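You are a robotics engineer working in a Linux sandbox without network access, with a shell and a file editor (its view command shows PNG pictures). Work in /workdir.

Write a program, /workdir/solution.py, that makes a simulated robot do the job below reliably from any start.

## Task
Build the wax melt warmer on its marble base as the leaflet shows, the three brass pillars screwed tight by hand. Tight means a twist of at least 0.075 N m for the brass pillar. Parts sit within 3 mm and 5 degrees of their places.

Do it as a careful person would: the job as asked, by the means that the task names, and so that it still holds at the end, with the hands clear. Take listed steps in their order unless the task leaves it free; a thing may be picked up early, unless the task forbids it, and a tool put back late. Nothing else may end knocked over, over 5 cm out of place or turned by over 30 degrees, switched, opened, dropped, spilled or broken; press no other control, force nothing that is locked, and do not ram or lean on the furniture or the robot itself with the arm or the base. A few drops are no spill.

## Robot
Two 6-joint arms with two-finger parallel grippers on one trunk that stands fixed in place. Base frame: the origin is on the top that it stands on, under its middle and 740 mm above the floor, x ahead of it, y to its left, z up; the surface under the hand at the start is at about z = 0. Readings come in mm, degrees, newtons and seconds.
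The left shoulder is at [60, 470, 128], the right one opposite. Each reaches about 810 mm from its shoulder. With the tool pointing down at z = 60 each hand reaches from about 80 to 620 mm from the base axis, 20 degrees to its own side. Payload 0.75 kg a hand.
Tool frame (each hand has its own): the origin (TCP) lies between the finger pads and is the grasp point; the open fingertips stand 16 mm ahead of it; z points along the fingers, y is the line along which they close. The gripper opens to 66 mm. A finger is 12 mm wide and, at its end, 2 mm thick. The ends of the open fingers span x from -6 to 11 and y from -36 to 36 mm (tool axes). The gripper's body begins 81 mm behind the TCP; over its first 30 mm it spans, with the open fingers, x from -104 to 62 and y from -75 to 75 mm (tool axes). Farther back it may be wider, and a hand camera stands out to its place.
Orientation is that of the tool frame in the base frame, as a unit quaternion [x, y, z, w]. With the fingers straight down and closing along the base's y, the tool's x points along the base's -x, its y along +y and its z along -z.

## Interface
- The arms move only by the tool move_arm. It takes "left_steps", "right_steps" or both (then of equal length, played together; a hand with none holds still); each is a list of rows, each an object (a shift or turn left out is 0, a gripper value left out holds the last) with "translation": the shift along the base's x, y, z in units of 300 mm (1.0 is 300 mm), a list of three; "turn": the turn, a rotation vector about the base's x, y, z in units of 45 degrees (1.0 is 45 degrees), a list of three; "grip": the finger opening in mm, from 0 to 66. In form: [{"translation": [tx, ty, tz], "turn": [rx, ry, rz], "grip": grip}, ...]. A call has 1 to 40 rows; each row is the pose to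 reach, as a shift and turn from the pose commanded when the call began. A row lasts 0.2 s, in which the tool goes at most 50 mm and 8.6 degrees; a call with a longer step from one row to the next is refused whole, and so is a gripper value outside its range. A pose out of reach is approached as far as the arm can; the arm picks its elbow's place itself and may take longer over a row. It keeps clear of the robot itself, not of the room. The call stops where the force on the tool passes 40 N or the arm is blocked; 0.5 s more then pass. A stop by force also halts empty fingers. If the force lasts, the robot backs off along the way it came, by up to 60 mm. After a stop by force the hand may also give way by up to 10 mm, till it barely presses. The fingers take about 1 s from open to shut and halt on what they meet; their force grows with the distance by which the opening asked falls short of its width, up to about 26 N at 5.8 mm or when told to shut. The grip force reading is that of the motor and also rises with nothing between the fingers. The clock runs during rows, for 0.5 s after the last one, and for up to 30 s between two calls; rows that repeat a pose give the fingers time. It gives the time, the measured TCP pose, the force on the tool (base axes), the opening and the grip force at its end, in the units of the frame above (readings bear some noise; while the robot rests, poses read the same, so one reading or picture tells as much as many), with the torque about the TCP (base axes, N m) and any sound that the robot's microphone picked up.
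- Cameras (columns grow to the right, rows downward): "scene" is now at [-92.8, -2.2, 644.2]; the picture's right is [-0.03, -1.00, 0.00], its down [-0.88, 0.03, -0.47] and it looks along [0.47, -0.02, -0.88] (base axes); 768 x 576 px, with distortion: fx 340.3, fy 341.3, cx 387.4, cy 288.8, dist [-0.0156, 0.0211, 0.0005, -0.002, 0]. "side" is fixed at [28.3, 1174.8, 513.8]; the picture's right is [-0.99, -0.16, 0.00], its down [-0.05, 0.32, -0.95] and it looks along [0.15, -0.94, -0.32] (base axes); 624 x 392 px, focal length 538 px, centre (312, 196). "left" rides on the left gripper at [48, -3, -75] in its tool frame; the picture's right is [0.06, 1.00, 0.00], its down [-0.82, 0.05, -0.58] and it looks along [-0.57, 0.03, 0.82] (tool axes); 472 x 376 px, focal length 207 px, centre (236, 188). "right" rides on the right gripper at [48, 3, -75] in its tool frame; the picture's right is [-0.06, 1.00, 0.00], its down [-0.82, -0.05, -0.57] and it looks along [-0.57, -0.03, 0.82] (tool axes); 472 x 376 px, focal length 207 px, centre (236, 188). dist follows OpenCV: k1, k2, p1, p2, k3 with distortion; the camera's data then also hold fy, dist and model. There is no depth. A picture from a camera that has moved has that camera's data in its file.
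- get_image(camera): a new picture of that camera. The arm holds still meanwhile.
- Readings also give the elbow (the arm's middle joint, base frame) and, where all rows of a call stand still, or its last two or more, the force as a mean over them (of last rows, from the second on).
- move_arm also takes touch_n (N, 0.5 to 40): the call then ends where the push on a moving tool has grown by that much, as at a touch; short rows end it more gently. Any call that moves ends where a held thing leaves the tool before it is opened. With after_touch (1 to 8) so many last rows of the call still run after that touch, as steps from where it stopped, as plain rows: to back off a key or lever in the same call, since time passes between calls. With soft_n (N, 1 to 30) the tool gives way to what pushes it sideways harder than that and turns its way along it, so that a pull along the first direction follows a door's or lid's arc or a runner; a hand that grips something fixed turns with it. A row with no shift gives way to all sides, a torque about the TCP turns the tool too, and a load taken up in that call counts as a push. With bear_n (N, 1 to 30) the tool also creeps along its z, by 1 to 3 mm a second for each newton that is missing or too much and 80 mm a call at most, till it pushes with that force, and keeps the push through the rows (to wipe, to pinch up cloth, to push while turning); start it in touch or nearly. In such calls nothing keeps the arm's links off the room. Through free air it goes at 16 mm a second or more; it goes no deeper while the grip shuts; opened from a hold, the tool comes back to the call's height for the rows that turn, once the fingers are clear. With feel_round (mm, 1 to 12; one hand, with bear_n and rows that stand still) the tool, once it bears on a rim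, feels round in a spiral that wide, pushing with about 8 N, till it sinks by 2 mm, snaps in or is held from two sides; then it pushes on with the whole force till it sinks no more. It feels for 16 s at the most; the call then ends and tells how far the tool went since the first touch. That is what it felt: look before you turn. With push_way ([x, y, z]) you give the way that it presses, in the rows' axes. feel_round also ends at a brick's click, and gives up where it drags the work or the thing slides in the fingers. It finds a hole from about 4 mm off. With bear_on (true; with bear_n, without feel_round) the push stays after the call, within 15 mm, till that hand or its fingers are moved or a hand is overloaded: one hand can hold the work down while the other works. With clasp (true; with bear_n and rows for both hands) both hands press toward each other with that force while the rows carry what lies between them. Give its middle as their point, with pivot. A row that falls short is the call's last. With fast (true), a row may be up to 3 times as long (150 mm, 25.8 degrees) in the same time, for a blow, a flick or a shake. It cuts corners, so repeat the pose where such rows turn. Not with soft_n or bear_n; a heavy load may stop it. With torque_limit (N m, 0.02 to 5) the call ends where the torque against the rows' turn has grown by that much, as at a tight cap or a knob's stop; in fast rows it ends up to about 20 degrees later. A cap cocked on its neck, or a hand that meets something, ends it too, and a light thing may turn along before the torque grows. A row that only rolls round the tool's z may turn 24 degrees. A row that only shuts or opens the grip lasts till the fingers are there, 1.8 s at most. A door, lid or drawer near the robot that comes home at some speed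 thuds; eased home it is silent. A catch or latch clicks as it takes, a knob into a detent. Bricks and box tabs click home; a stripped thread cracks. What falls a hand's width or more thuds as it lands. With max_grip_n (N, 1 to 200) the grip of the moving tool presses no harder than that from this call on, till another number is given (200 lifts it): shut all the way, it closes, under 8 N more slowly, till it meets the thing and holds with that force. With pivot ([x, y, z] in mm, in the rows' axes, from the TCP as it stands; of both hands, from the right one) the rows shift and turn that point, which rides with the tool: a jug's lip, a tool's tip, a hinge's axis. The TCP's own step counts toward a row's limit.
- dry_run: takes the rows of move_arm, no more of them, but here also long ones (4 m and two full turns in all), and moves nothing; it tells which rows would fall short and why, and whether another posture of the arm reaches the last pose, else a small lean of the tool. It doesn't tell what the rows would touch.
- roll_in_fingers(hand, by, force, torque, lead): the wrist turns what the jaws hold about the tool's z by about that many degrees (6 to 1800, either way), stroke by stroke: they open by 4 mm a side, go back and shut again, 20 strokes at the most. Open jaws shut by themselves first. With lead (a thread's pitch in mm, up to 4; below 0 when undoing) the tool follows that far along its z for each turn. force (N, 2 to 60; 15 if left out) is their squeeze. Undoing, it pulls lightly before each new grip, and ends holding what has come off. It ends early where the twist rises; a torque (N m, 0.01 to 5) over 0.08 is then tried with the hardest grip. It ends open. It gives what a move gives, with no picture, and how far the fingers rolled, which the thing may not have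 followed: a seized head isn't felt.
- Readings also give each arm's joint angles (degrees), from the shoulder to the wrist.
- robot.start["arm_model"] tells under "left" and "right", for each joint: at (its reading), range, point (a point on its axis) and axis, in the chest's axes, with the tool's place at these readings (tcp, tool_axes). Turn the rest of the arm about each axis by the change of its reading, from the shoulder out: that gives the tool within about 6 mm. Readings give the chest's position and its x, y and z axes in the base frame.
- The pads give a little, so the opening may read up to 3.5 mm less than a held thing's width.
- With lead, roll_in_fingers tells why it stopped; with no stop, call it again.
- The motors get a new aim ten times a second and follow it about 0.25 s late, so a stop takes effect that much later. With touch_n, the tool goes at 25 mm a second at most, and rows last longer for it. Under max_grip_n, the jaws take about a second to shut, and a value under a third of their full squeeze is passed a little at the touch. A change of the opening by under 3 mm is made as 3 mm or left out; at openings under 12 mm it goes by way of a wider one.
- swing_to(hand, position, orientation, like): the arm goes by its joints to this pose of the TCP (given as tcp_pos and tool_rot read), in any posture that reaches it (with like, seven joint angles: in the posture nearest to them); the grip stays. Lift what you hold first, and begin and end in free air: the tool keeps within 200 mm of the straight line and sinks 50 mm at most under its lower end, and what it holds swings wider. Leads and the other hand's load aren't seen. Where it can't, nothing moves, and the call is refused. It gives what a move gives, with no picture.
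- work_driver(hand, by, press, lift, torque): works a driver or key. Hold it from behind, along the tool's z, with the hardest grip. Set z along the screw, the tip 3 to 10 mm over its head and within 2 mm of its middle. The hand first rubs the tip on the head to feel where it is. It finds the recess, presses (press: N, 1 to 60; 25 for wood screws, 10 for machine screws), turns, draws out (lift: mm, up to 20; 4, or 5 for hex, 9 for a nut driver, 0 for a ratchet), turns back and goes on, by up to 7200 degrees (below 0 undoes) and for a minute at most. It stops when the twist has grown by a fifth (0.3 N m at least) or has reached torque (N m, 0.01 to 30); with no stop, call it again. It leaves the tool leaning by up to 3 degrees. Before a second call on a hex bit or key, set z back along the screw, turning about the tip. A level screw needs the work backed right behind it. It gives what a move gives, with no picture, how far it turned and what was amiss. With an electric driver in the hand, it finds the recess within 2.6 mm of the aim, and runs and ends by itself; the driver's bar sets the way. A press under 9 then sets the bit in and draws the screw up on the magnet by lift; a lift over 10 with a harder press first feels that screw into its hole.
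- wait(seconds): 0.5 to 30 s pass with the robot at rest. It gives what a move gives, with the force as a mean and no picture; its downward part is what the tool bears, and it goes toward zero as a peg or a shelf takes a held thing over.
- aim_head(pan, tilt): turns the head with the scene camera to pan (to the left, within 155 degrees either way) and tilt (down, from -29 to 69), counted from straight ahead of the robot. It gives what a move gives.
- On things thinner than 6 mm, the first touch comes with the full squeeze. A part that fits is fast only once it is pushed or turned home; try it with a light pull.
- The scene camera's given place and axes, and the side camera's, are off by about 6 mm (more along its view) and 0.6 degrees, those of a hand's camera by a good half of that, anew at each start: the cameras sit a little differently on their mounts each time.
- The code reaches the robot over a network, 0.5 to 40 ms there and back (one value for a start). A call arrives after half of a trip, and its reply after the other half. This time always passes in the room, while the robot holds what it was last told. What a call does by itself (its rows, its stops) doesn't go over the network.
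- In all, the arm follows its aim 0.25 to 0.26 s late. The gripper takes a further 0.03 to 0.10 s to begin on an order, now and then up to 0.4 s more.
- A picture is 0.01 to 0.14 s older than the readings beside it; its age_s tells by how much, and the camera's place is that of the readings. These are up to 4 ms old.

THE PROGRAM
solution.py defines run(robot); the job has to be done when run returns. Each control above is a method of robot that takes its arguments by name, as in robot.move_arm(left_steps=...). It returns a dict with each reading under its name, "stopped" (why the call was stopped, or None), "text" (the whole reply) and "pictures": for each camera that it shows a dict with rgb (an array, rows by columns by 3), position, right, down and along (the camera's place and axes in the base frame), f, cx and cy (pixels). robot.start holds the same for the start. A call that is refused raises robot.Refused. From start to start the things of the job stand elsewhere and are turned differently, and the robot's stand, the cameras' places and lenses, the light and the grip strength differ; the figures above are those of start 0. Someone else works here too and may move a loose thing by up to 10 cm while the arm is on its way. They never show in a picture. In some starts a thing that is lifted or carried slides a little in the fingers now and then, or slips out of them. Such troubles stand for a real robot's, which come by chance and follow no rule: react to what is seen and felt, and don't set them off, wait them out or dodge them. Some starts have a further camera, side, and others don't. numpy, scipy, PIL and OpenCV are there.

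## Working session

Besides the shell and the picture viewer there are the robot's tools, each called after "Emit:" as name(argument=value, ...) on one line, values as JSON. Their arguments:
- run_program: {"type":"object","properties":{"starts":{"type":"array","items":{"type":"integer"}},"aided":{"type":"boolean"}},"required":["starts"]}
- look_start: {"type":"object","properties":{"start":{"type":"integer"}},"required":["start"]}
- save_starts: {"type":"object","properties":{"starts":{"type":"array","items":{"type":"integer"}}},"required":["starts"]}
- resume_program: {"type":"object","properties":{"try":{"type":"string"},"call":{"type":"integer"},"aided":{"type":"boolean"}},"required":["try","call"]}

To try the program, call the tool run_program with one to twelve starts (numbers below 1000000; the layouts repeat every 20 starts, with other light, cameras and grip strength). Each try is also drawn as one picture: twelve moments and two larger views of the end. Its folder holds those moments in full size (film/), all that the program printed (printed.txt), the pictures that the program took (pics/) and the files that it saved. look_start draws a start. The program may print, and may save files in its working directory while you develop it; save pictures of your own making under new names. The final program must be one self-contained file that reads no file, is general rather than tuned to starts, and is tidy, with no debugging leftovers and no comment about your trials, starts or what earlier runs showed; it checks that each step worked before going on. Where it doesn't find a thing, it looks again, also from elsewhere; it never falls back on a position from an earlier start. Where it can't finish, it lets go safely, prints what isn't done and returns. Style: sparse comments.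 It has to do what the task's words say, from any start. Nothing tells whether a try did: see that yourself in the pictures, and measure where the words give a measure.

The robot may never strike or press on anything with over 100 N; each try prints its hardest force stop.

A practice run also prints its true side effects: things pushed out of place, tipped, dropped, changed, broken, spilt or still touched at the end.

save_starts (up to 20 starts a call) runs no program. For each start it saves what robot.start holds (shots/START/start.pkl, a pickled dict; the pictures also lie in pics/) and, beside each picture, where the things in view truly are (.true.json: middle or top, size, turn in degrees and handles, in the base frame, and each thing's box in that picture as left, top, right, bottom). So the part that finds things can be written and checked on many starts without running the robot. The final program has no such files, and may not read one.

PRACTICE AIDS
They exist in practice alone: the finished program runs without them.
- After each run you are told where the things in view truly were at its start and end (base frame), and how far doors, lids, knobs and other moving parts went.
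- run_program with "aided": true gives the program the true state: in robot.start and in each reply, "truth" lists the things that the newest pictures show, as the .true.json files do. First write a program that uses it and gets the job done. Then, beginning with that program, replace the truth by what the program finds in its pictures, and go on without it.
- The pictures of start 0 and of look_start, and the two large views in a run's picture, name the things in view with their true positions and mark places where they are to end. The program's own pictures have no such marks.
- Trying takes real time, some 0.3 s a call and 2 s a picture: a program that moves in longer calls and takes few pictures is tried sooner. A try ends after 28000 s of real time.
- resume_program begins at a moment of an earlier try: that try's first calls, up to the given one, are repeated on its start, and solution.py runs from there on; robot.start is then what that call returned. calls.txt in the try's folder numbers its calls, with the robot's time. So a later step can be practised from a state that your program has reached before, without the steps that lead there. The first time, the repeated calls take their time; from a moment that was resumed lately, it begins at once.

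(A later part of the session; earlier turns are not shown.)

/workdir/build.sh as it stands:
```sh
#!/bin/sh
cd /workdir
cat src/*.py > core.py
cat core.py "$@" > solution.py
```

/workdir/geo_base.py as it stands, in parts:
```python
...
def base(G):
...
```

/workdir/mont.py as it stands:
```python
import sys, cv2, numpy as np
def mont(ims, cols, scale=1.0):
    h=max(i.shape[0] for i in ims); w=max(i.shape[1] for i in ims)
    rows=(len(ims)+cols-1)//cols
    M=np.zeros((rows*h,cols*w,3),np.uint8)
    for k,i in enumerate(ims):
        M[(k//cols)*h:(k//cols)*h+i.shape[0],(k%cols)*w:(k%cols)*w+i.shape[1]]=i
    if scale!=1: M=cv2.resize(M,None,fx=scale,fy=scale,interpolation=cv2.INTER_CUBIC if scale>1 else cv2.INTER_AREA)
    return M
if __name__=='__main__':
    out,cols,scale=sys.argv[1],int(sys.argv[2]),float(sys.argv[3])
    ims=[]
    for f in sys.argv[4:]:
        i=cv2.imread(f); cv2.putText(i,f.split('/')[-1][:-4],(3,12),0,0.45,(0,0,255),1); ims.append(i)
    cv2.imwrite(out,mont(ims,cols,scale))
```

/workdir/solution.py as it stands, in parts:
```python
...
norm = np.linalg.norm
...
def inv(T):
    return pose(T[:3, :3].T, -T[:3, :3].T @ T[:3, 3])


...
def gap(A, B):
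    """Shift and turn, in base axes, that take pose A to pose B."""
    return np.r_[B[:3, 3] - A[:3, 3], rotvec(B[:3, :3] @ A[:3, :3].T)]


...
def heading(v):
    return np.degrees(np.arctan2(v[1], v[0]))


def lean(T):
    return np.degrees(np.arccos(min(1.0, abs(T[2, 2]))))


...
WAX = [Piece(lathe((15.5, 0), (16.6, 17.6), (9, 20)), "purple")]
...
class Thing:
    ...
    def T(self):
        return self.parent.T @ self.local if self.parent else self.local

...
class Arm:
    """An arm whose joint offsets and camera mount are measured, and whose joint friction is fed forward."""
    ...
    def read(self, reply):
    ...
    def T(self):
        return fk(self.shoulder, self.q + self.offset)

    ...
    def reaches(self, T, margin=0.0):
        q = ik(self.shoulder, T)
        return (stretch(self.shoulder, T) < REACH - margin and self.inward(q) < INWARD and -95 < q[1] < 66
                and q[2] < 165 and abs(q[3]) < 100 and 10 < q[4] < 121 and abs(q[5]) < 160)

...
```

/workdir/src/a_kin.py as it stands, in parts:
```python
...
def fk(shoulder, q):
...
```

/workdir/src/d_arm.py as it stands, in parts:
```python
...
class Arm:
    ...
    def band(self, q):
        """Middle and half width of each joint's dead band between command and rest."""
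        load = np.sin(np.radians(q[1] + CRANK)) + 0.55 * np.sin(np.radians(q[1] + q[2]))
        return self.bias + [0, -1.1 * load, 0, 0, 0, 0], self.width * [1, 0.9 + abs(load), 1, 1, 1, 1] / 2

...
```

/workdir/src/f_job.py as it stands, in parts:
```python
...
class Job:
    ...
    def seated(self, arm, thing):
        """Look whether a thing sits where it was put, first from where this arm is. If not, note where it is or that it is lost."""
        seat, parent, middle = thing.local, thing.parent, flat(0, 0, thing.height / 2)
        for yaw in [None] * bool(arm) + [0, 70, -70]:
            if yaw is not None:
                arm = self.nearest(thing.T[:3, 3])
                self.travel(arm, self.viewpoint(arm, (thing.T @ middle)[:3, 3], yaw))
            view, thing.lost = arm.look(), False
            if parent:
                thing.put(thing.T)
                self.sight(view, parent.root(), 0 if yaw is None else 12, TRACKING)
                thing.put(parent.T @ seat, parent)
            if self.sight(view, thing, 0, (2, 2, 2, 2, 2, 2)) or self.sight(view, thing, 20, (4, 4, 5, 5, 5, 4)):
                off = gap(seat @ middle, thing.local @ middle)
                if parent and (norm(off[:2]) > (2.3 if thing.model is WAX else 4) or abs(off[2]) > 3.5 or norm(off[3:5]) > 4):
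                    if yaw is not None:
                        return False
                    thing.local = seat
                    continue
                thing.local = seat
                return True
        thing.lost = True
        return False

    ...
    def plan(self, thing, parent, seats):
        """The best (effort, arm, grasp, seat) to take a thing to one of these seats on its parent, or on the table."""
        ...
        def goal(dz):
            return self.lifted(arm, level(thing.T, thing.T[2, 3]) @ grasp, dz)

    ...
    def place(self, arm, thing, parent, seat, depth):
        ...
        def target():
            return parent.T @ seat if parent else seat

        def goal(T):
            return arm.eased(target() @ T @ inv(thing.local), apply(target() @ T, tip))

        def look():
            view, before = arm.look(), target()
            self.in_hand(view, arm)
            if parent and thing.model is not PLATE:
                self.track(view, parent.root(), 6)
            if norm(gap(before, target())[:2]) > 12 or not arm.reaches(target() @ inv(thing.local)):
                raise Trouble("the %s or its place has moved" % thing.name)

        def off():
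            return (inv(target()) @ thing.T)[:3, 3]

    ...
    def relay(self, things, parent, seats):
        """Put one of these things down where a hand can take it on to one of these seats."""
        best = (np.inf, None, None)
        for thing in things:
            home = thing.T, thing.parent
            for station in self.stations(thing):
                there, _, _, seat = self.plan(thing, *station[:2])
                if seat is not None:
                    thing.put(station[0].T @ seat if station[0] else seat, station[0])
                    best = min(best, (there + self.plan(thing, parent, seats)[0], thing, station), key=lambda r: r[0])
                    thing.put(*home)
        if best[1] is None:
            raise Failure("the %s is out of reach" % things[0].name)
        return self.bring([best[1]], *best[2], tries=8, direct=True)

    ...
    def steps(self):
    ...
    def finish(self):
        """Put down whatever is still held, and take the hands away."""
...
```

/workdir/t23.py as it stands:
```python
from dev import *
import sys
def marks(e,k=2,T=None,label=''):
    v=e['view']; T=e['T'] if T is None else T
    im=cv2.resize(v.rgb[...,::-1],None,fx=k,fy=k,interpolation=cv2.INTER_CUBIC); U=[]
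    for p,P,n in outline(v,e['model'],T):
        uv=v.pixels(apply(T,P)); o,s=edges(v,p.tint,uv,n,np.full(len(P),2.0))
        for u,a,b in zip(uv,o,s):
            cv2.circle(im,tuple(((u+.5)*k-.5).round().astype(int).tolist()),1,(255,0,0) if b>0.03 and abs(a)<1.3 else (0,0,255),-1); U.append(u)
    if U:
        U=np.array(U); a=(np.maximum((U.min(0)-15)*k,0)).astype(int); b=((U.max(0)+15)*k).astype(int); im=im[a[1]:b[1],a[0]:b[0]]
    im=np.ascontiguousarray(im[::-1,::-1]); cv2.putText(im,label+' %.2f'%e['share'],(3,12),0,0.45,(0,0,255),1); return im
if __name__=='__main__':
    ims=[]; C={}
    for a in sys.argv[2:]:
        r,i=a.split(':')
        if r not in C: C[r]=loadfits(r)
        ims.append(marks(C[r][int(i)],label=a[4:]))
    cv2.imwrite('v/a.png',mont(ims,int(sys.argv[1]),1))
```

```bash
cd /workdir && cat > ed.py <<'EOF'
def sub(path, *pairs):
    path='/workdir/src/'+path if not path.startswith('/') else path
    s=open(path).read()
    for a,b in pairs:
        assert s.count(a)==1,(path,a,s.count(a))
        s=s.replace(a,b)
    open(path,'w').write(s)
EOF
python3 - <<'EOF'
from ed import sub
sub('f_job.py',
("""                off = gap(seat @ middle, thing.local @ middle)
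                if parent and (norm(off[:2]) > (2.3 if thing.model is WAX else 4) or abs(off[2]) > 3.5 or norm(off[3:5]) > 4):
                    if yaw is not None:
                        return False
                    thing.local = seat
                    continue
                thing.local = seat
                return True
""","""                off = gap(seat @ middle, thing.local @ middle)
                good = norm(off[:2]) < (2.3 if thing.model is WAX else 4) and abs(off[2]) < 3.5 and norm(off[3:5]) < 4
                if not parent or (yaw is not None and not good):
                    return not parent
                thing.local = seat
                if good:
                    return True
"""),
("""            if norm(gap(before, target())[:2]) > 12 or not arm.reaches(target() @ inv(thing.local)):
""","""            if norm(gap(before, target())[:2]) > 12 or lean(goal(np.eye(4)) @ thing.local @ inv(target())) > 3.5:
"""),
("""(there + self.plan(thing, parent, seats)[0], thing, station)""","""(there + onward + 50 * (station[0] is not self.base), thing, station)"""),
("""                    best = min(best, (there""","""                    onward = self.plan(thing, parent, seats)[0]
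                    best = min(best, (there"""))
EOF
cat > dbg.py <<'EOF'


import pickle, sys
np.set_printoptions(suppress=True, linewidth=200, precision=1)
LOG = open('log.txt', 'w')
def log(*a): print(*a, file=LOG, flush=True)
def say(*a): log(*a); print(*a)
FITS, _fit, _send, _look = [], fit, Arm.send, Arm.look
def fit(view, model, T, sigma, reaches=(6, 4, 3, 2, 2), frame=None):
    r = _fit(view, model, T, sigma, reaches, frame)
    who = sys._getframe(1)
    if who.f_code.co_name not in ('find_on_table', 'find_leaflet', 'find_mount'):
        th = who.f_locals.get('thing'); name = th.name if th else ''
        FITS.append(dict(who=who.f_code.co_name, by=sys._getframe(2).f_code.co_name, name=name, rgb=view.rgb, f=view.f, c=view.c, cam=view.T.copy(), solids=list(view.solids), model=model, T0=T, T=r[0], sigma=sigma, frame=frame, share=r[1], count=r[2]))
        log('      fit%d' % (len(FITS) - 1), FITS[-1]['by'], who.f_code.co_name, name, '%.2f %d' % r[1:], gap(T, r[0]) if frame is None else gap(inv(frame) @ T, inv(frame) @ r[0]))
    return r
def dump():
    import gzip
    class P(pickle.Pickler):
        def reducer_override(s, o):
            if isinstance(o, Piece): return dict, (dict(o.__dict__, pid=id(o)),)
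            return NotImplemented
    with gzip.open('fits.pkl.gz', 'wb', 1) as f: P(f).dump(FITS)
    pickle.dump(MOVES, open('moves.pkl', 'wb'))
MOVES = []
def _logsend(self, commands, **o):
    c0, q0 = self.command.copy(), self.q.copy()
    try: return _send(self, commands, **o)
    finally:
        MOVES.append(dict(side=self.side, c0=c0, q0=q0, commands=np.array(commands), q=self.q.copy(), offset=self.offset.copy(), o=o, held=len(self.children), t=self.reply['time'], who=sys._getframe(3).f_code.co_name, force=self.reply[self.side + '_ft_force'], torque=self.reply[self.side + '_wrist_torque'], opening=self.opening))
        snd = {k: v for k, v in self.reply.items() if 'sound' in k or 'heard' in k}
        if any(snd.values()): say('  SOUND', now(self), snd)
Arm.send = _logsend
class Count:
    def __init__(s, robot, n=0): s.robot, s.n, s.start, s.Refused, s.last = robot, n, robot.start, robot.Refused, robot.start
    def __getattr__(s, name):
        def call(**k):
            s.last = getattr(s.robot, name)(**k); s.n += 1
            return s.last
        return call
def checkpoint(J, tag):
    owners = J.all + J.arms
    st = dict(n=J.robot.n, things=[(owners.index(t.parent) if t.parent else None, t.local, t.lost) for t in J.all],
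              arms=[{k: v for k, v in a.__dict__.items() if k not in ('robot', 'children')} for a in J.arms],
              job=dict(leaflet=J.leaflet, head_shift=J.head_shift))
    pickle.dump(st, open('ck_%s.pkl' % tag, 'wb')); log('CK', tag, J.robot.n)
def restore(robot, path):
    st = pickle.load(open(path, 'rb'))
    class Dummy:
        start = pickle.load(open('/workdir/shots/0/start.pkl', 'rb'))
    J = Job(Dummy); J.robot = Count(robot, st['n']); owners = J.all + J.arms
    for a, d in zip(J.arms, st['arms']): d.pop('width'); a.__dict__.update(d); a.robot = J.robot
    for t in J.all: t.children = []
    for t, (p, L, *lost) in zip(J.all, st['things']):
        t.parent, t.local, t.lost = None if p is None else owners[p], L, any(lost)
        if t.parent: t.parent.children.append(t)
    J.__dict__.update(st['job'])
    return J
def trace(cls, name, post):
    f = getattr(cls, name)
    def g(self, *a, **k):
        r = f(self, *a, **k); post(self, r, *a, **k); return r
    setattr(cls, name, g)
def now(a): return 't%d c%d f%d' % (a.reply['time'], a.robot.n, len(FITS))
HOPS = []
trace(Job, 'pick', lambda J, r, arm, thing, grasp: log(' pick', now(arm), arm.side[0], thing.name, 'tilt %d' % round(lean(grasp)), 'open', arm.opening, gap(inv(grasp), thing.local)))
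trace(Job, 'place', lambda J, r, arm, thing, parent, seat, depth: log(' place', now(arm), thing.name))
_move = Arm.move
def _m(self, *g, **k):
    r = _move(self, *g, **k); fr = sys._getframe(1)
    if fr.f_code.co_name == 'place' and k.get('free') is False:
        L = fr.f_locals; log('   down', L['aside'], L['dz'], gap(np.eye(4), inv(L['target']()) @ L['thing'].T), self.reply[self.side+'_ft_force'])
        if L['dz'] in (-3, 0): HOPS.append(L['thing'].name.split()[-1][:3])
    return r
Arm.move = _m
_inh = Job.in_hand
def _i(self, view, arm):
    before = arm.children[0].local; first = sys._getframe(1).f_code.co_name == 'pick'
    _inh(self, view, arm); g = gap(before, arm.children[0].local)
    if norm(g[:3]) > 3.5 + 3 * first or norm(g[3:]) > 2.5: say('  SLID', now(arm), arm.children[0].name, g)
Job.in_hand = _i
def _seated(J, r, arm, thing):
    f = FITS[-1]; log(' seated', r, thing.name, '%.2f' % f['share'], gap(f['T0'], f['T']))
trace(Job, 'seated', _seated)
def _twist(arm, r, *a, **k):
    if 'torque_limit' in k: log('   twist', now(arm), arm.side[0], 'tilt %d' % lean(arm.T), k['torque_limit'], 'by %.0f' % (arm.q[5] - arm.q5), 'STOP' if not r else '', arm.opening)
    arm.q5 = arm.q[5]
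trace(Arm, 'roll', _twist); trace(Arm, 'follow', _twist)
TURNS = []
trace(Job, 'screw', lambda J, r, pillar: (TURNS.append(round(pillar.turned)), log(' screwed', pillar.turned, J.base.T[:2, 3], '%.1f' % heading(J.base.T[:, 0]))))
trace(Job, 'find', lambda J, r, thing: say('  FOUND', thing.name, thing.T[:3, 3], thing.parent and thing.parent.name))
_rec = Job.recover
def _r(self):
    a = max(self.arms, key=lambda a: a.reply['time'])
    say('  TROUBLE', now(a), str(sys.exc_info()[1])[:110], a.opening, a.T[:3, 3]); log(a.reply['text']); _rec(self)
Job.recover = _r
RESUME = None
def run(robot):
    J = restore(robot, '/workdir/runs/%s/ck_%d.pkl' % RESUME) if RESUME else Job(Count(robot))
    try:
        for i, (name, step) in enumerate(J.steps()):
            if RESUME and i < RESUME[1]: continue
            if i: checkpoint(J, i)
            step()
            if not i: log([a.offset for a in J.arms], J.head_shift, [t.name for t in J.all if t.lost])
    except Failure as e: say('FAILURE', name, e)
    finally:
        try: J.finish()
        finally: print(' '.join(HOPS), TURNS); dump()
EOF
./build.sh dbg.py; python3 -c "import ast;ast.parse(open('solution.py').read())"; grep -i -m3 -E "sound|hear" runs/020_start8/calls.txt; python3 - <<'EOF'
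import pickle
s=pickle.load(open('/workdir/shots/0/start.pkl','rb')); print([k for k in s])
EOF
```

```text
['stopped', 'text', 'time', 'left_tcp_pos', 'left_tool_rot', 'left_ft_force', 'left_wrist_torque', 'left_opening', 'left_gripper_force', 'left_joint angles', 'left_elbow', 'right_tcp_pos', 'right_tool_rot', 'right_ft_force', 'right_wrist_torque', 'right_opening', 'right_gripper_force', 'right_joint angles', 'right_elbow', 'chest position', 'chest axes', 'head pan, tilt', 'pictures', 'arm_model']
```

Emit:
run_program(starts=[27,25,28,32])

```text
start 27: the program ran to its end; ended at 756 s after 424 calls; force stops 0; side effects: none; picture: runs/024_start27/film.png
truly, at the start (base frame, mm): marble warmer base middle [367.0, 24.0, 15.0], turned -173.0 degrees; teal tealight holder middle [269.0, 346.0, 13.0], turned -144.0 degrees; red night light middle [575.0, 354.0, 11.0], turned -142.0 degrees; amber pane middle [268.0, 230.0, 48.0], turned -98.0 degrees; amber pane middle [318.0, 224.0, 48.0], turned -98.0 degrees; amber pane middle [367.0, 217.0, 48.0], turned -98.0 degrees; black top plate middle [139.0, -5.0, 9.0], turned -4.0 degrees; white melt dish middle [236.0, -172.0, 11.0], turned 155.0 degrees; purple wax melt middle [446.0, 243.0, 10.0], turned -121.0 degrees; brass pillar middle [387.0, -116.0, 59.0], turned -108.0 degrees; brass pillar middle [435.0, -132.0, 59.0], turned -108.0 degrees; brass pillar middle [482.0, -148.0, 59.0], turned -108.0 degrees; pillar block middle [435.0, -132.0, 11.0], turned -108.0 degrees; pane stand middle [318.0, 224.0, 12.0], turned -98.0 degrees; medium mould tube middle [373.0, -380.0, 40.0], turned -90.0 degrees; wide mould tube middle [278.0, -380.0, 31.0], turned -90.0 degrees
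truly, at the end (base frame, mm): marble warmer base middle [360.0, 23.0, 15.0], turned -179.0 degrees; teal tealight holder middle [360.0, 23.0, 31.0], turned -156.0 degrees; red night light middle [360.0, 22.0, 48.0], turned 100.0 degrees; amber pane middle [395.0, 4.0, 56.0], turned -119.0 degrees; amber pane middle [359.0, 62.0, 56.0], turned 1.0 degrees; amber pane middle [327.0, 3.0, 56.0], turned -59.0 degrees; black top plate middle [361.0, 22.0, 122.0], turned 61.0 degrees; white melt dish middle [361.0, 22.0, 135.0], turned 156.0 degrees; purple wax melt middle [361.0, 21.0, 145.0], turned -151.0 degrees; brass pillar middle [408.0, 52.0, 71.0], turned -103.0 degrees; brass pillar middle [311.0, 50.0, 71.0], turned -74.0 degrees; brass pillar middle [361.0, -33.0, 71.0], turned -79.0 degrees; wide mould tube middle [278.0, -380.0, 31.0], turned -90.0 degrees; yellow mould foot middle [278.0, -470.0, 10.0], turned -90.0 degrees; medium mould tube middle [373.0, -380.0, 40.0], turned -90.0 degrees; red mould foot middle [373.0, -470.0, 10.0], turned -90.0 degrees
  SLID t593 c332 f106 amber pane [ 2.4 -1.   4.1  0.3  1.1 -0.1]
hol lig pil pil pil pan pan pan pla dis mel [1108, 1120, 1126]

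start 25: the program ran to its end; ended at 259 s after 121 calls; force stops 0; side effects: none; picture: runs/024_start25/film.png
truly, at the start (base frame, mm): marble warmer base middle [280.0, 33.0, 15.0], turned -88.0 degrees; teal tealight holder middle [244.0, 417.0, 13.0], turned 80.0 degrees; red night light middle [506.0, 315.0, 11.0], turned -78.0 degrees; amber pane middle [230.0, 172.0, 48.0], turned -79.0 degrees; amber pane middle [279.0, 181.0, 48.0], turned -79.0 degrees; amber pane middle [328.0, 191.0, 48.0], turned -79.0 degrees; black top plate middle [306.0, -227.0, 9.0], turned 107.0 degrees; white melt dish middle [444.0, -222.0, 11.0], turned 105.0 degrees; purple wax melt middle [415.0, 212.0, 10.0], turned -27.0 degrees; brass pillar middle [341.0, -93.0, 59.0], turned -88.0 degrees; brass pillar middle [391.0, -92.0, 59.0], turned -88.0 degrees; brass pillar middle [441.0, -90.0, 59.0], turned -88.0 degrees; pillar block middle [391.0, -92.0, 11.0], turned -88.0 degrees; pane stand middle [279.0, 181.0, 12.0], turned -79.0 degrees; medium mould tube middle [323.0, -380.0, 40.0], turned -90.0 degrees; slim mould tube middle [418.0, -380.0, 50.0], turned -90.0 degrees
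truly, at the end (base frame, mm): marble warmer base middle [280.0, 33.0, 15.0], turned -88.0 degrees; teal tealight holder middle [281.0, 32.0, 31.0], turned 36.0 degrees; red night light middle [281.0, 32.0, 48.0], turned -122.0 degrees; amber pane middle [230.0, 172.0, 48.0], turned -79.0 degrees; amber pane middle [279.0, 181.0, 48.0], turned -79.0 degrees; amber pane middle [328.0, 191.0, 48.0], turned -79.0 degrees; black top plate middle [306.0, -227.0, 9.0], turned 107.0 degrees; white melt dish middle [444.0, -222.0, 11.0], turned 105.0 degrees; purple wax melt middle [415.0, 212.0, 10.0], turned -27.0 degrees; brass pillar middle [-78.0, 349.0, 7.0], turned -47.0 degrees; brass pillar middle [391.0, -92.0, 59.0], turned -88.0 degrees; brass pillar middle [441.0, -90.0, 59.0], turned -88.0 degrees; medium mould tube middle [323.0, -380.0, 40.0], turned -90.0 degrees; red mould foot middle [323.0, -470.0, 10.0], turned -90.0 degrees; wide mould tube middle [228.0, -380.0, 31.0], turned -90.0 degrees; yellow mould foot middle [228.0, -470.0, 10.0], turned -90.0 degrees
  SLID t179 c81 f36 brass pillar [-3.8  0.  12.1 -0.2 -2.4  0. ]
  TROUBLE t206 c96 f41 the fingers missed the pillar 0.0 [256.3  82.7  78.6]
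FAILURE pillar 1 screwed tight the brass pillar is not to be found
hol lig pil []

start 28: the program ran to its end; ended at 591 s after 342 calls; force stops 0; side effects: none; picture: runs/024_start28/film.png
truly, at the start (base frame, mm): marble warmer base middle [297.0, 82.0, 15.0], turned -100.0 degrees; teal tealight holder middle [277.0, 348.0, 13.0], turned -77.0 degrees; red night light middle [421.0, 7.0, 11.0], turned 119.0 degrees; amber pane middle [207.0, 248.0, 48.0], turned -93.0 degrees; amber pane middle [257.0, 246.0, 48.0], turned -93.0 degrees; amber pane middle [307.0, 244.0, 48.0], turned -93.0 degrees; black top plate middle [349.0, -219.0, 9.0], turned -92.0 degrees; white melt dish middle [484.0, -217.0, 11.0], turned -123.0 degrees; purple wax melt middle [396.0, 256.0, 10.0], turned 9.0 degrees; brass pillar middle [235.0, -56.0, 59.0], turned -93.0 degrees; brass pillar middle [285.0, -58.0, 59.0], turned -93.0 degrees; brass pillar middle [335.0, -61.0, 59.0], turned -93.0 degrees; pillar block middle [285.0, -58.0, 11.0], turned -93.0 degrees; pane stand middle [257.0, 246.0, 12.0], turned -93.0 degrees; medium mould tube middle [323.0, -330.0, 40.0], turned -90.0 degrees; slim mould tube middle [418.0, -330.0, 50.0], turned -90.0 degrees
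truly, at the end (base frame, mm): marble warmer base middle [299.0, 85.0, 15.0], turned -104.0 degrees; teal tealight holder middle [299.0, 85.0, 31.0], turned -52.0 degrees; red night light middle [298.0, 84.0, 48.0], turned 79.0 degrees; amber pane middle [207.0, 248.0, 48.0], turned -93.0 degrees; amber pane middle [257.0, 246.0, 48.0], turned -93.0 degrees; amber pane middle [307.0, 244.0, 48.0], turned -93.0 degrees; black top plate middle [349.0, -219.0, 9.0], turned -92.0 degrees; white melt dish middle [484.0, -217.0, 11.0], turned -123.0 degrees; purple wax melt middle [396.0, 256.0, 10.0], turned 9.0 degrees; brass pillar middle [284.0, 139.0, 71.0], turned -133.0 degrees; brass pillar middle [319.0, 102.0, 52.0], turned -108.0 degrees; brass pillar middle [335.0, -60.0, 59.0], turned -93.0 degrees; red mould foot middle [323.0, -420.0, 10.0], turned -90.0 degrees; yellow mould foot middle [228.0, -420.0, 10.0], turned -90.0 degrees; medium mould tube middle [323.0, -330.0, 40.0], turned -90.0 degrees; wide mould tube middle [228.0, -330.0, 31.0], turned -90.0 degrees
  SLID t159 c72 f27 night light [-0.2  0.  -0.7  0.1 -6.3  0. ]
  TROUBLE t217 c110 f38 the night light does not go in 37.1 [301.6  78.   58.2]
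  TROUBLE t287 c156 f54 the night light does not go in 37.1 [300.2  77.3  58.1]
  TROUBLE t347 c199 f70 the night light does not go in 37.1 [301.   76.6  57.8]
  TROUBLE t361 c208 f73 the night light needs another grasp 46.1 [165.5 115.1  57.4]
  SLID t513 c305 f130 brass pillar [ 3.9  0.4  3.6 -0.3  3.9  0.1]
  SLID t520 c309 f139 brass pillar [-2.7  0.1 13.5  0.1 -2.1 -0. ]
  TROUBLE t537 c317 f141 the fingers missed the pillar 0.0 [355.2  74.8  81.1]
FAILURE pillar 2 screwed tight the brass pillar is not to be found
hol lig lig lig lig lig lig lig lig lig lig lig lig lig lig lig lig lig lig lig lig lig lig lig pil pil [1119]

start 32: the program ran to its end; ended at 376 s after 188 calls; force stops 0; side effects: none; picture: runs/024_start32/film.png
truly, at the start (base frame, mm): marble warmer base middle [379.0, 67.0, 15.0], turned -83.0 degrees; teal tealight holder middle [147.0, 64.0, 13.0], turned 41.0 degrees; red night light middle [416.0, 330.0, 11.0], turned -72.0 degrees; amber pane middle [268.0, 230.0, 48.0], turned -94.0 degrees; amber pane middle [318.0, 227.0, 48.0], turned -94.0 degrees; amber pane middle [368.0, 224.0, 48.0], turned -94.0 degrees; black top plate middle [242.0, -212.0, 9.0], turned 176.0 degrees; white melt dish middle [445.0, -171.0, 11.0], turned 11.0 degrees; purple wax melt middle [484.0, 430.0, 10.0], turned 105.0 degrees; brass pillar middle [377.0, -89.0, 59.0], turned -79.0 degrees; brass pillar middle [426.0, -79.0, 59.0], turned -79.0 degrees; brass pillar middle [475.0, -69.0, 59.0], turned -79.0 degrees; pane stand middle [318.0, 227.0, 12.0], turned -94.0 degrees; pillar block middle [426.0, -79.0, 11.0], turned -79.0 degrees; medium mould tube middle [373.0, -330.0, 40.0], turned -90.0 degrees; wide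 mould tube middle [278.0, -330.0, 31.0], turned -90.0 degrees
truly, at the end (base frame, mm): marble warmer base middle [379.0, 76.0, 15.0], turned -79.0 degrees; teal tealight holder middle [380.0, 75.0, 31.0], turned 95.0 degrees; red night light middle [380.0, 75.0, 48.0], turned -123.0 degrees; amber pane middle [268.0, 230.0, 48.0], turned -94.0 degrees; amber pane middle [318.0, 227.0, 48.0], turned -94.0 degrees; amber pane middle [368.0, 224.0, 48.0], turned -94.0 degrees; black top plate middle [242.0, -212.0, 9.0], turned 176.0 degrees; white melt dish middle [445.0, -171.0, 11.0], turned 11.0 degrees; purple wax melt middle [484.0, 430.0, 10.0], turned 105.0 degrees; brass pillar middle [434.0, 86.0, 71.0], turned -79.0 degrees; brass pillar middle [4.0, 188.0, 7.0], turned 159.0 degrees; brass pillar middle [475.0, -69.0, 59.0], turned -79.0 degrees; yellow mould foot middle [278.0, -420.0, 10.0], turned -90.0 degrees; red mould foot middle [373.0, -420.0, 10.0], turned -90.0 degrees; wide mould tube middle [278.0, -330.0, 31.0], turned -90.0 degrees; medium mould tube middle [373.0, -330.0, 40.0], turned -90.0 degrees
  SLID t292 c147 f46 brass pillar [-1.3  0.4  4.9 -0.3 -1.   0.2]
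  TROUBLE t322 c163 f51 the fingers missed the pillar 0.0 [345.4 114.9  79.9]
FAILURE pillar 2 screwed tight the brass pillar is not to be found
hol lig pil pil [1098]
```

```bash
cd /workdir && sed -n '/CK 3/,$p' runs/024_start25/log.txt | cut -c1-170 | head -32; echo; sed -n '/CK 4/,$p' runs/024_start32/log.txt | cut -c1-170| head -24; echo; sed -n '/CK 4/,$p' runs/024_start28/log.txt | cut -c1-170| head -42
```

```text
CK 3 70
      fit27 track sight pillar block 0.96 143 [ 1.5 -0.2 -0.4  0.   0.  -0.5]
      fit28 _i in_hand brass pillar 0.89 71 [ 1.5  0.2  0.5  0.1  1.5 -0. ]
 pick t173 c79 f29 r brass pillar tilt 8 open 12.9 [ 1.   0.1 -0.9  0.2  1.4 -0.1]
      fit29 _i in_hand brass pillar 0.71 57 [-1.3  0.3 -0.6 -0.5 -1.2  0.1]
      fit30 _i in_hand brass pillar 0.78 59 [-1.6  0.3 -4.6 -0.1 -0.6  0. ]
      fit31 _i in_hand brass pillar 0.50 46 [ 0.4 -0.1  0.4 -0.1  0.3  0. ]
      fit32 _i in_hand brass pillar 0.72 59 [ 5.7  0.3 -2.2 -0.5  4.5  0. ]
      fit33 _i in_hand brass pillar 0.51 41 [ 0.2 -0.1  1.2 -0.2 -0.   0. ]
      fit34 _i in_hand brass pillar 0.82 53 [ 3.5  0.1  2.5  0.   2.5 -0. ]
      fit35 _i in_hand brass pillar 0.89 54 [-3.8  0.   0.1 -0.2 -2.4  0. ]
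  SLID t179 c81 f36 brass pillar [-3.8  0.  12.1 -0.2 -2.4  0. ]
      fit36 track sight marble base 0.89 386 [-0.1 -1.3  0.6  0.2  0.3  0.2]
      fit37 _i in_hand brass pillar 0.85 52 [-0.2  0.   0.2 -0.  -0.   0. ]
      fit38 track sight marble base 0.90 407 [ 0.2 -0.1  0.4  0.3  0.2 -0.1]
   down (0, 0) -3 [-0.2  1.2 -4.8  0.2  0.1  0.4] [6.2, 13.4, -0.3]
 place t184 c85 f39 brass pillar
      fit39 track sight marble base 0.80 370 [0.3 0.6 0.9 0.1 0.  0.1]
      fit40 screw sight marble base 0.80 504 [-0.4 -0.4 -0.7 -0.1  0.   0.6]
  TROUBLE t206 c96 f41 the fingers missed the pillar 0.0 [256.3  82.7  78.6]
time: 206.3
left_tcp_pos: [252.2, 86.6, 81.2]
left_tool_rot: [-0.705, 0.709, 0.02, -0.014]
left_ft_force: [-1.6, 3.8, -0.9]
left_mean force: [-0.4, 0.67, -0.53]
left_wrist_torque: [-0.09, -0.01, 0.02]
left_opening: 0.0
left_gripper_force: 25.3
left_joint angles: [62.4, 19.5, 0.0, 92.1, 2.3, 70.2, 151.2]
left_elbow: [132.2, 332.1, 391.0]
right_tcp_pos: [283.7, -485.1, 259.0]
right_tool_rot: [0.046, 0.999, 0.015, -0.004]

CK 4 135
      fit43 track sight pillar block 0.80 138 [ 0.3 -0.9 -0.2 -0.3 -0.3 -0.2]
      fit44 _i in_hand brass pillar 0.77 88 [ 0.8  0.9 -0.1 -0.6  0.7  0.3]
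 pick t286 c145 f45 r brass pillar tilt 30 open 13.0 [-0.1  0.3 -0.8 -0.1  0.7  0.2]
      fit45 _i in_hand brass pillar 0.87 86 [-1.3  0.4  4.9 -0.3 -1.   0.2]
  SLID t292 c147 f46 brass pillar [-1.3  0.4  4.9 -0.3 -1.   0.2]
      fit46 track sight marble base 0.90 382 [-0.6 -0.8  0.8 -0.2 -0.2  0.9]
      fit47 _i in_hand brass pillar 0.90 87 [-0.   0.1  0.2 -0.   0.2  0. ]
      fit48 track sight marble base 0.90 398 [ 0.2  0.2  0.9 -0.1 -0.3  0. ]
   down (0, 0) -3 [-0.1 -1.4  1.1 -0.3 -0.4 -0.3] [-2.1, -5.4, 3.9]
 place t299 c152 f49 brass pillar
      fit49 track sight marble base 0.80 398 [ 0.2 -1.5 -0.1  0.1  0.4 -0.3]
      fit50 screw sight marble base 0.76 473 [ 0.2 -0.6 -0.3  0.1  0.3 -0.2]
  TROUBLE t322 c163 f51 the fingers missed the pillar 0.0 [345.4 114.9  79.9]
time: 322.2
left_tcp_pos: [345.1, 119.6, 83.6]
left_tool_rot: [0.758, -0.652, -0.012, -0.003]
left_ft_force: [0.5, -1.6, 0.2]
left_mean force: [1.36, -1.62, 0.55]
left_wrist_torque: [-0.03, 0.0, -0.04]
left_opening: 0.0
left_gripper_force: 26.0
left_joint angles: [50.9, 23.2, 0.0, 85.7, -0.1, 72.5, 149.5]
left_elbow: [168.9, 336.1, 379.9]

CK 4 293
      fit120 track sight pillar block 0.94 160 [-0.4 -0.2 -0.3 -0.5 -0.1 -0.2]
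      fit121 _i in_hand brass pillar 0.55 45 [ 3.2 -0.1  2.  -0.2  2.2  0. ]
      fit122 _i in_hand brass pillar 0.61 48 [ 3.3  0.1 -3.1 -0.2  2.5  0. ]
      fit123 _i in_hand brass pillar 0.65 53 [-2.8  0.4  4.  -0.5 -2.6  0.1]
      fit124 _i in_hand brass pillar 0.66 47 [ 1.7  0.3  0.5 -0.4  1.5  0. ]
      fit125 _i in_hand brass pillar 0.68 52 [-3.   0.4 -1.  -0.3 -2.1  0.1]
      fit126 _i in_hand brass pillar 0.61 43 [ 2.2  0.3 -4.2 -0.3  1.9  0. ]
      fit127 _i in_hand brass pillar 0.72 47 [ 2.   0.7  0.1 -0.3  1.4  0. ]
      fit128 _i in_hand brass pillar 0.33 34 [-0.8 -0.1  2.4  0.1 -1.2 -0. ]
      fit129 _i in_hand brass pillar 0.56 34 [ 1.3 -0.  -2.7 -0.1  1.2 -0. ]
  SLID t513 c305 f130 brass pillar [ 3.9  0.4  3.6 -0.3  3.9  0.1]
 pick t513 c305 f130 l brass pillar tilt 8 open 13.0 [ 2.3 -0.1  3.4 -0.   3.3 -0.1]
      fit130 _i in_hand brass pillar 0.80 60 [-1.9  0.6  0.3 -0.  -1.5  0. ]
      fit131 track sight marble base 0.92 340 [-1.3  1.7 -0.6  0.3 -0.6 -0.2]
      fit132 _i in_hand brass pillar 0.75 56 [-0.1 -0.2  0.1  0.1 -0.1 -0. ]
      fit133 _i in_hand brass pillar 0.72 53 [-0.4 -0.2 -4.5  0.2  0.1 -0. ]
      fit134 _i in_hand brass pillar 0.77 57 [-7.2 -0.2  2.   0.2 -5.5 -0. ]
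      fit135 _i in_hand brass pillar 0.74 56 [ 6.7 -0.2 -0.9  0.   5.  -0. ]
      fit136 _i in_hand brass pillar 0.75 54 [-7.7 -0.2 -2.2  0.2 -5.2 -0. ]
      fit137 _i in_hand brass pillar 0.81 50 [ 5.5 -0.1  2.2  0.1  3.6 -0. ]
      fit138 _i in_hand brass pillar 0.88 50 [-2.7  0.1  1.5  0.1 -2.1 -0. ]
  SLID t520 c309 f139 brass pillar [-2.7  0.1 13.5  0.1 -2.1 -0. ]
      fit139 track sight marble base 0.93 376 [ 0.   0.  -0.5  0.3 -0.6 -0. ]
   down (0, 0) -3 [ 0.2  1.3 -3.7 -0.  -0.  -0.1] [1.1, -0.3, 2.0]
 place t526 c313 f140 brass pillar
      fit140 screw sight marble base 0.55 253 [ 0.2  0.5  0.5 -0.7 -0.8 -0.5]
  TROUBLE t537 c317 f141 the fingers missed the pillar 0.0 [355.2  74.8  81.1]
time: 537.5
left_tcp_pos: [355.4, 71.6, 81.3]
left_tool_rot: [0.766, -0.642, 0.005, -0.024]
left_ft_force: [-0.8, 1.0, -0.7]
left_mean force: [-0.47, 1.19, -0.55]
left_wrist_torque: [-0.05, -0.01, 0.03]
left_opening: 0.0
left_gripper_force: 21.5
left_joint angles: [54.6, 31.0, 0.0, 73.2, -2.9, 75.9, 155.3]
left_elbow: [179.1, 303.1, 354.9]
right_tcp_pos: [282.8, -494.1, 258.3]
right_tool_rot: [0.024, 1.0, -0.01, -0.008]
right_ft_force: [-0.1, 0.6, -0.4]
right_mean force: [0.23, 0.07, -0.12]
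```

```bash
cd /workdir && python3 t23.py 7 024_start25:28 024_start25:29 024_start25:35 024_start32:44 024_start32:45 024_start32:47 024_start28:121 024_start28:130 024_start28:138 024_start27:103 024_start27:105 024_start28:25 024_start28:26 024_start28:30; sed -n '/CK 2/,$p' runs/024_start28/log.txt | cut -c1-170| head -24; grep -B6 -A8 SLID runs/024_start27/log.txt
```

```text
CK 2 48
      fit19 track sight night light 1.00 60 [-1.5  0.6  0.1  0.   0.1  0. ]
      fit20 track sight night light 1.00 63 [-0.1  0.   0.   0.   0.   0. ]
      fit21 _i in_hand night light 0.99 82 [ 1.9 -0.3 -0.6  0.   1.2 -0. ]
 pick t140 c61 f22 l night light tilt 0 open 37.1 [ 1.9 -0.2 -5.6 -0.3  2.   0.3]
      fit22 _i in_hand night light 1.00 83 [ 0.4 -0.  -0.5  0.   0.6  0. ]
      fit23 track sight marble base 0.92 374 [ 0.1 -0.1 -1.1  0.1 -0.1  0.2]
      fit24 _i in_hand night light 0.98 81 [ 0.1 -0.  -0.1  0.1  0.   0. ]
      fit25 track sight marble base 0.92 417 [-0.3  0.4 -0.8  0.  -0.2 -0.1]
   down (0, 0) -3 [ 0.5 -0.2  4.  -0.2 -0.2  0.1] [-3.2, 2.3, 13.5]
   down (0, 0) -7 [ 0.6 -0.2  3.9 -0.4 -0.3 -0. ] [-3.9, 4.8, 21.1]
   down (0, 0) -11 [ 0.6 -0.4  3.8 -0.8 -0.6 -0.1] [-3.5, 6.4, 26.0]
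      fit26 _i in_hand night light 1.00 87 [-0.2  0.  -0.7  0.1 -6.3  0. ]
  SLID t159 c72 f27 night light [-0.2  0.  -0.7  0.1 -6.3  0. ]
      fit27 track sight marble base 0.93 426 [ 0.3 -0.3 -1.2  0.2 -0.1 -0.2]
   down (0, 0) -3 [ 0.1  0.2  5.1 -0.2 -0.   0.2] [-0.5, 2.1, 15.8]
   down (0, 0) -7 [ 0.1  0.   5.  -0.2 -0.1  0.1] [-4.0, 5.7, 22.1]
   down (0, 0) -11 [ 0.2 -0.1  4.9 -0.4 -0.3  0.1] [-4.6, 6.4, 27.2]
      fit28 _i in_hand night light 0.99 87 [-0.1 -0.1 -0.3  0.1 -2.2 -0. ]
      fit29 track sight marble base 0.88 410 [ 0.2 -0.4  0.5 -0.1 -0.4  0.1]
   down (0, 0) -3 [ 0.1 -0.8  4.1 -0.4  0.1  0. ] [-2.8, -0.2, 19.4]
   down (0, 0) -7 [ 0.1 -0.9  4.  -0.5 -0.4 -0. ] [-1.0, 0.6, 20.4]
   down (0, 0) -11 [ 0.1 -0.9  4.  -0.9 -0.7 -0. ] [-3.4, 2.7, 23.0]
      fit30 _i in_hand night light 1.00 89 [-0.3  0.   0.   0.1 -2.1  0. ]
      fit101 _i in_hand amber pane 0.61 65 [-0.1  0.7 -4.3 -0.   0.2  0.2]
      fit102 _i in_hand amber pane 0.65 68 [ 2.9  0.7 -3.8  0.1  2.6  0.2]
      fit103 _i in_hand amber pane 0.50 64 [ 1.6  0.4 -0.2 -0.3  1.3 -0.3]
      fit104 _i in_hand amber pane 0.60 61 [2.5 0.7 2.4 0.  2.3 0.4]
 pick t584 c330 f105 l amber pane tilt 8 open 2.0 [ 0.6  0.7 -0.9 -0.2  0.3  0.1]
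      fit105 _i in_hand amber pane 0.81 88 [ 2.4 -1.   4.1  0.3  1.1 -0.1]
  SLID t593 c332 f106 amber pane [ 2.4 -1.   4.1  0.3  1.1 -0.1]
      fit106 track sight marble base 0.82 438 [ 0.4  0.3 -0.7  0.1 -0.1  0. ]
      fit107 _i in_hand amber pane 0.82 89 [-0.5  0.   0.5  0.  -0.8  0. ]
      fit108 track sight marble base 0.82 425 [ 0.1  0.  -0.4  0.1 -0.1 -0. ]
   down (0, 0) -3 [ 0.5 -0.3 -0.4  0.3  0.4 -0.1] [-2.9, 2.4, 6.8]
 place t601 c337 f109 amber pane
      fit109 seated sight marble base 0.83 450 [ 0.  -0.  -0.9  0.2 -0.1 -0.1]
      fit110 seated sight amber pane 1.00 62 [-0.4  0.4 -0.2  0.2 -0.2 -0.3]
 seated True amber pane 1.00 [-0.4  0.4 -0.2  0.2 -0.2 -0.3]
```

View /workdir/v/a.png

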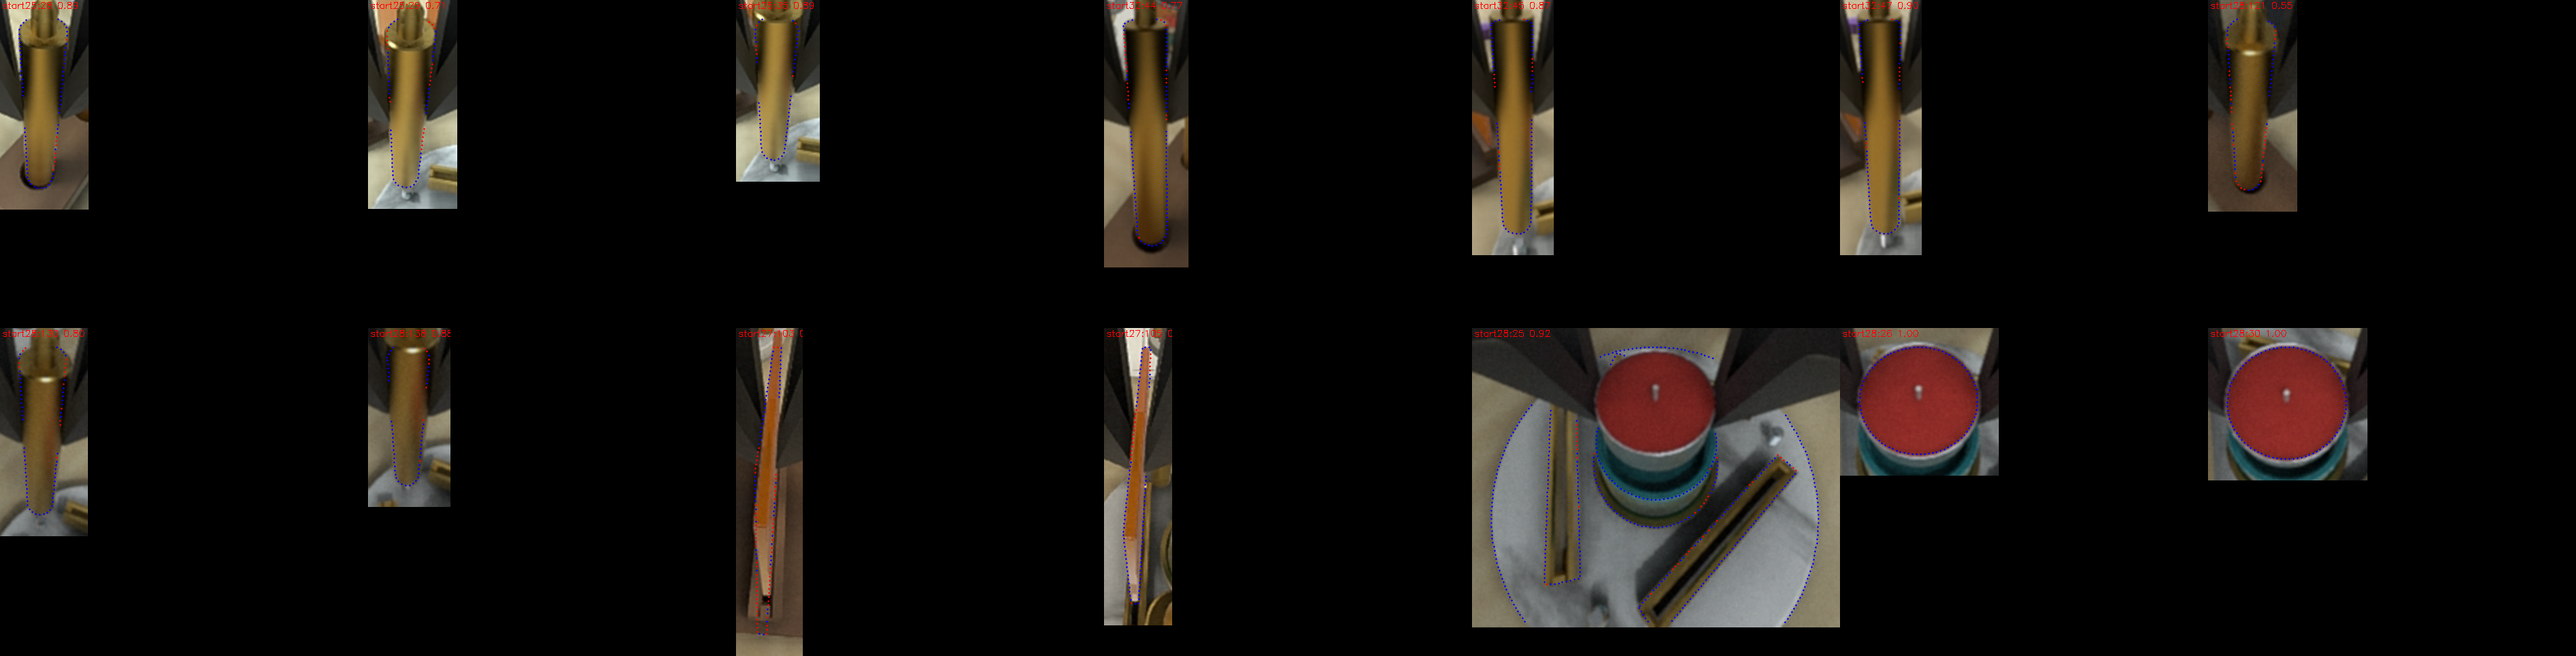

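```bash
cd /workdir && cat > t27.py <<'EOF'
from dev import *
import sys
np.set_printoptions(precision=2)
M=pickle.load(open(f'runs/{sys.argv[1]}/moves.pkl','rb'))
for i,m in enumerate(M):
    if not float(sys.argv[2])<=m['t']<=float(sys.argv[3]): continue
    a=Arm.__new__(Arm); a.bias=np.zeros(6); a.width=np.array([0.3, 1.1, 0.72, 0.15, 0.24, 0.25]); sh=np.array([60,470*(1 if m['side']=='left' else -1),128.])
    c=m['commands'][-1]; q=m['q']; mid,half=a.band(q)
    print(i,'t%.0f'%m['t'],m['who'],'dc',(c-m['c0'])[[1,2,4]],'dq',(q-m['q0'])[[1,2,4]],'lead',(c-q-mid)[[1,2,4]],'h%.2f'%half[1],fk(sh,q+m['offset'])[:3,3].round(1),len(m['commands']),m['force'][2],m['opening'])
EOF
python3 t27.py 024_start28 122 141
cat > t28.py <<'EOF'
from dev import *
np.set_printoptions(precision=2)
# shoulder lead by direction, per run and arm
for run in ['024_start%d'%s for s in (25,27,28,32)]+['020_start%d'%s for s in (4,5,6,7,8,9)]:
  M=pickle.load(open(f'runs/{run}/moves.pkl','rb'))
  for side in ('left','right'):
    a=Arm.__new__(Arm); a.bias=np.zeros(6); a.width=np.array([0.3, 1.1, 0.72, 0.15, 0.24, 0.25]); R=[]
    for m in M:
        if m['side']!=side or m['who']!='move' or 'torque_limit' in m['o']: continue
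        c=m['commands'][-1]; q=m['q']; mid,half=a.band(q)
        d=np.diff(np.vstack([m['c0'],m['commands']]),axis=0)[:,1]
        if abs(d).max()<1e-6: continue
        w=np.sign(d[abs(d)>1e-6][-1])
        if (q-m['q0'])[1]*w>0.15 and (m['force'][2]<5 or w<0): R.append((w,(c-q-mid)[1],half[1],abs(q-m['q0'])[1]))
    R=np.array(R)
    if len(R)<8: continue
    f=lambda k:'%5.2f±%.2f(%2d)'%(np.median(R[k,1]/R[k,2]),np.std(R[k,1]/R[k,2]),k.sum()) if k.any() else '-'
    print(run,side[0],'down small',f((R[:,0]>0)&(R[:,3]<1.5)),'big',f((R[:,0]>0)&(R[:,3]>=1.5)),'up small',f((R[:,0]<0)&(R[:,3]<1.5)),'big',f((R[:,0]<0)&(R[:,3]>=1.5)))
EOF
python3 t28.py
```

```text
26 t124 move dc [ 35.92 -55.87  20.66] dq [ 33.71 -55.72  20.83] lead [ 1.39 -1.16  0.13] h1.31 [423.3   9.1  58.3] 18 -1.4 54.4
27 t126 move dc [-3.99  3.46 -3.65] dq [-1.08  2.12 -3.28] lead [-1.53  0.18 -0.23] h1.31 [426.9   4.5  58.5] 3 1.1 54.4
28 t128 move dc [ 6.31 -0.79 -0.81] dq [ 3.63  0.35 -1.59] lead [ 1.17 -0.96  0.55] h1.32 [426.4   5.8  19.2] 10 0.0 54.4
29 t130 move dc [-2.66 -1.42  0.73] dq [ 0.18 -3.09  2.02] lead [-1.67  0.71 -0.75] h1.32 [429.2   3.5  33.6] 3 -0.7 54.4
30 t132 move dc [-0.11  2.67 -1.33] dq [-0.84  3.56 -1.95] lead [-0.94 -0.18 -0.12] h1.32 [426.8   7.   23.5] 3 0.0 54.4
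31 t133 move dc [ 3.02 -1.89  0.66] dq [ 0.49 -0.43 -0.14] lead [ 1.59 -1.64  0.67] h1.32 [427.1   5.8  20.8] 2 -0.5 54.4
32 t134 move dc [ 0.05 -0.74  0.56] dq [ 0.65 -1.71  1.13] lead [ 1.   -0.68  0.11] h1.32 [427.6   4.9  23. ] 2 0.1 54.4
33 t136 g dc [0. 0. 0.] dq [ 0.05  0.51 -0.61] lead [ 0.96 -1.19  0.72] h1.32 [427.1   4.2  19.8] 1 7.2 37.1
34 t138 g dc [0. 0. 0.] dq [0.01 0.03 0.13] lead [ 0.94 -1.22  0.6 ] h1.32 [426.8   4.7  19.5] 1 5.4 37.1
35 t140 move dc [ 0.53 -4.36  4.14] dq [ 0.58 -4.64  4.16] lead [ 0.89 -0.94  0.58] h1.32 [426.9   4.4  37.8] 6 1.1 37.1
024_start25 l down small  0.75±0.20( 6) big  0.97±0.21(13) up small -1.17±0.09( 2) big -1.11±0.24(11)
024_start25 r down small  0.74±0.16( 3) big  1.00±0.22( 4) up small -1.39±0.35( 3) big -1.18±0.18( 5)
024_start27 l down small  0.71±0.26(17) big  0.80±0.18(21) up small -1.11±0.30(16) big -1.39±0.24(18)
024_start27 r down small  0.69±0.35( 9) big  0.56±0.84(16) up small -1.42±0.41(12) big -1.31±0.34(12)
024_start28 l down small  0.84±0.34(45) big  0.93±0.18(19) up small -1.03±0.38(26) big -1.13±0.63(14)
024_start28 r down small  0.85±0.00( 1) big  0.89±0.19( 4) up small - big -1.39±0.13( 4)
024_start32 l down small  0.89±0.21(10) big  0.93±0.48(18) up small -1.06±0.11( 6) big -1.19±0.16(11)
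024_start32 r down small - big  0.75±0.22( 7) up small -1.28±0.00( 1) big -1.04±0.24( 6)
020_start4 l down small  0.84±0.27(21) big  0.84±0.36(26) up small -1.07±0.15(23) big -1.15±0.54(18)
020_start4 r down small  0.94±0.23( 5) big  0.78±0.21(11) up small -1.04±0.72( 8) big -0.90±0.32( 6)
020_start5 l down small  0.77±0.15(18) big  0.84±0.13(17) up small -1.14±0.32( 6) big -1.24±0.19(17)
020_start5 r down small  0.96±0.32(11) big  0.81±0.53(11) up small -1.18±0.37(26) big -1.20±0.18( 9)
020_start6 l down small  0.80±0.15(21) big  0.88±0.42(20) up small -1.19±0.66( 9) big -1.29±0.24(17)
020_start6 r down small  0.66±0.19( 3) big  0.79±2.19( 7) up small -1.33±0.10( 3) big -0.90±5.47( 7)
020_start7 l down small  0.79±0.20(10) big  0.74±0.22(21) up small -1.09±1.98(17) big -1.38±0.18(13)
020_start7 r down small  0.83±0.21( 9) big  0.87±0.29(10) up small -1.15±0.26( 7) big -1.33±0.08( 6)
020_start8 l down small  0.71±0.17(22) big  0.71±0.26(23) up small -1.11±0.20(17) big -1.28±0.72(18)
020_start8 r down small  0.92±0.21(16) big  0.84±0.19(10) up small -1.03±0.83(17) big -1.34±0.27(10)
020_start9 l down small  0.76±0.21(14) big  0.81±0.18(21) up small -1.05±0.80(22) big -1.08±0.18(17)
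020_start9 r down small  0.82±0.14(11) big  0.78±0.34(19) up small -1.20±0.31(14) big -1.27±0.27(12)
```

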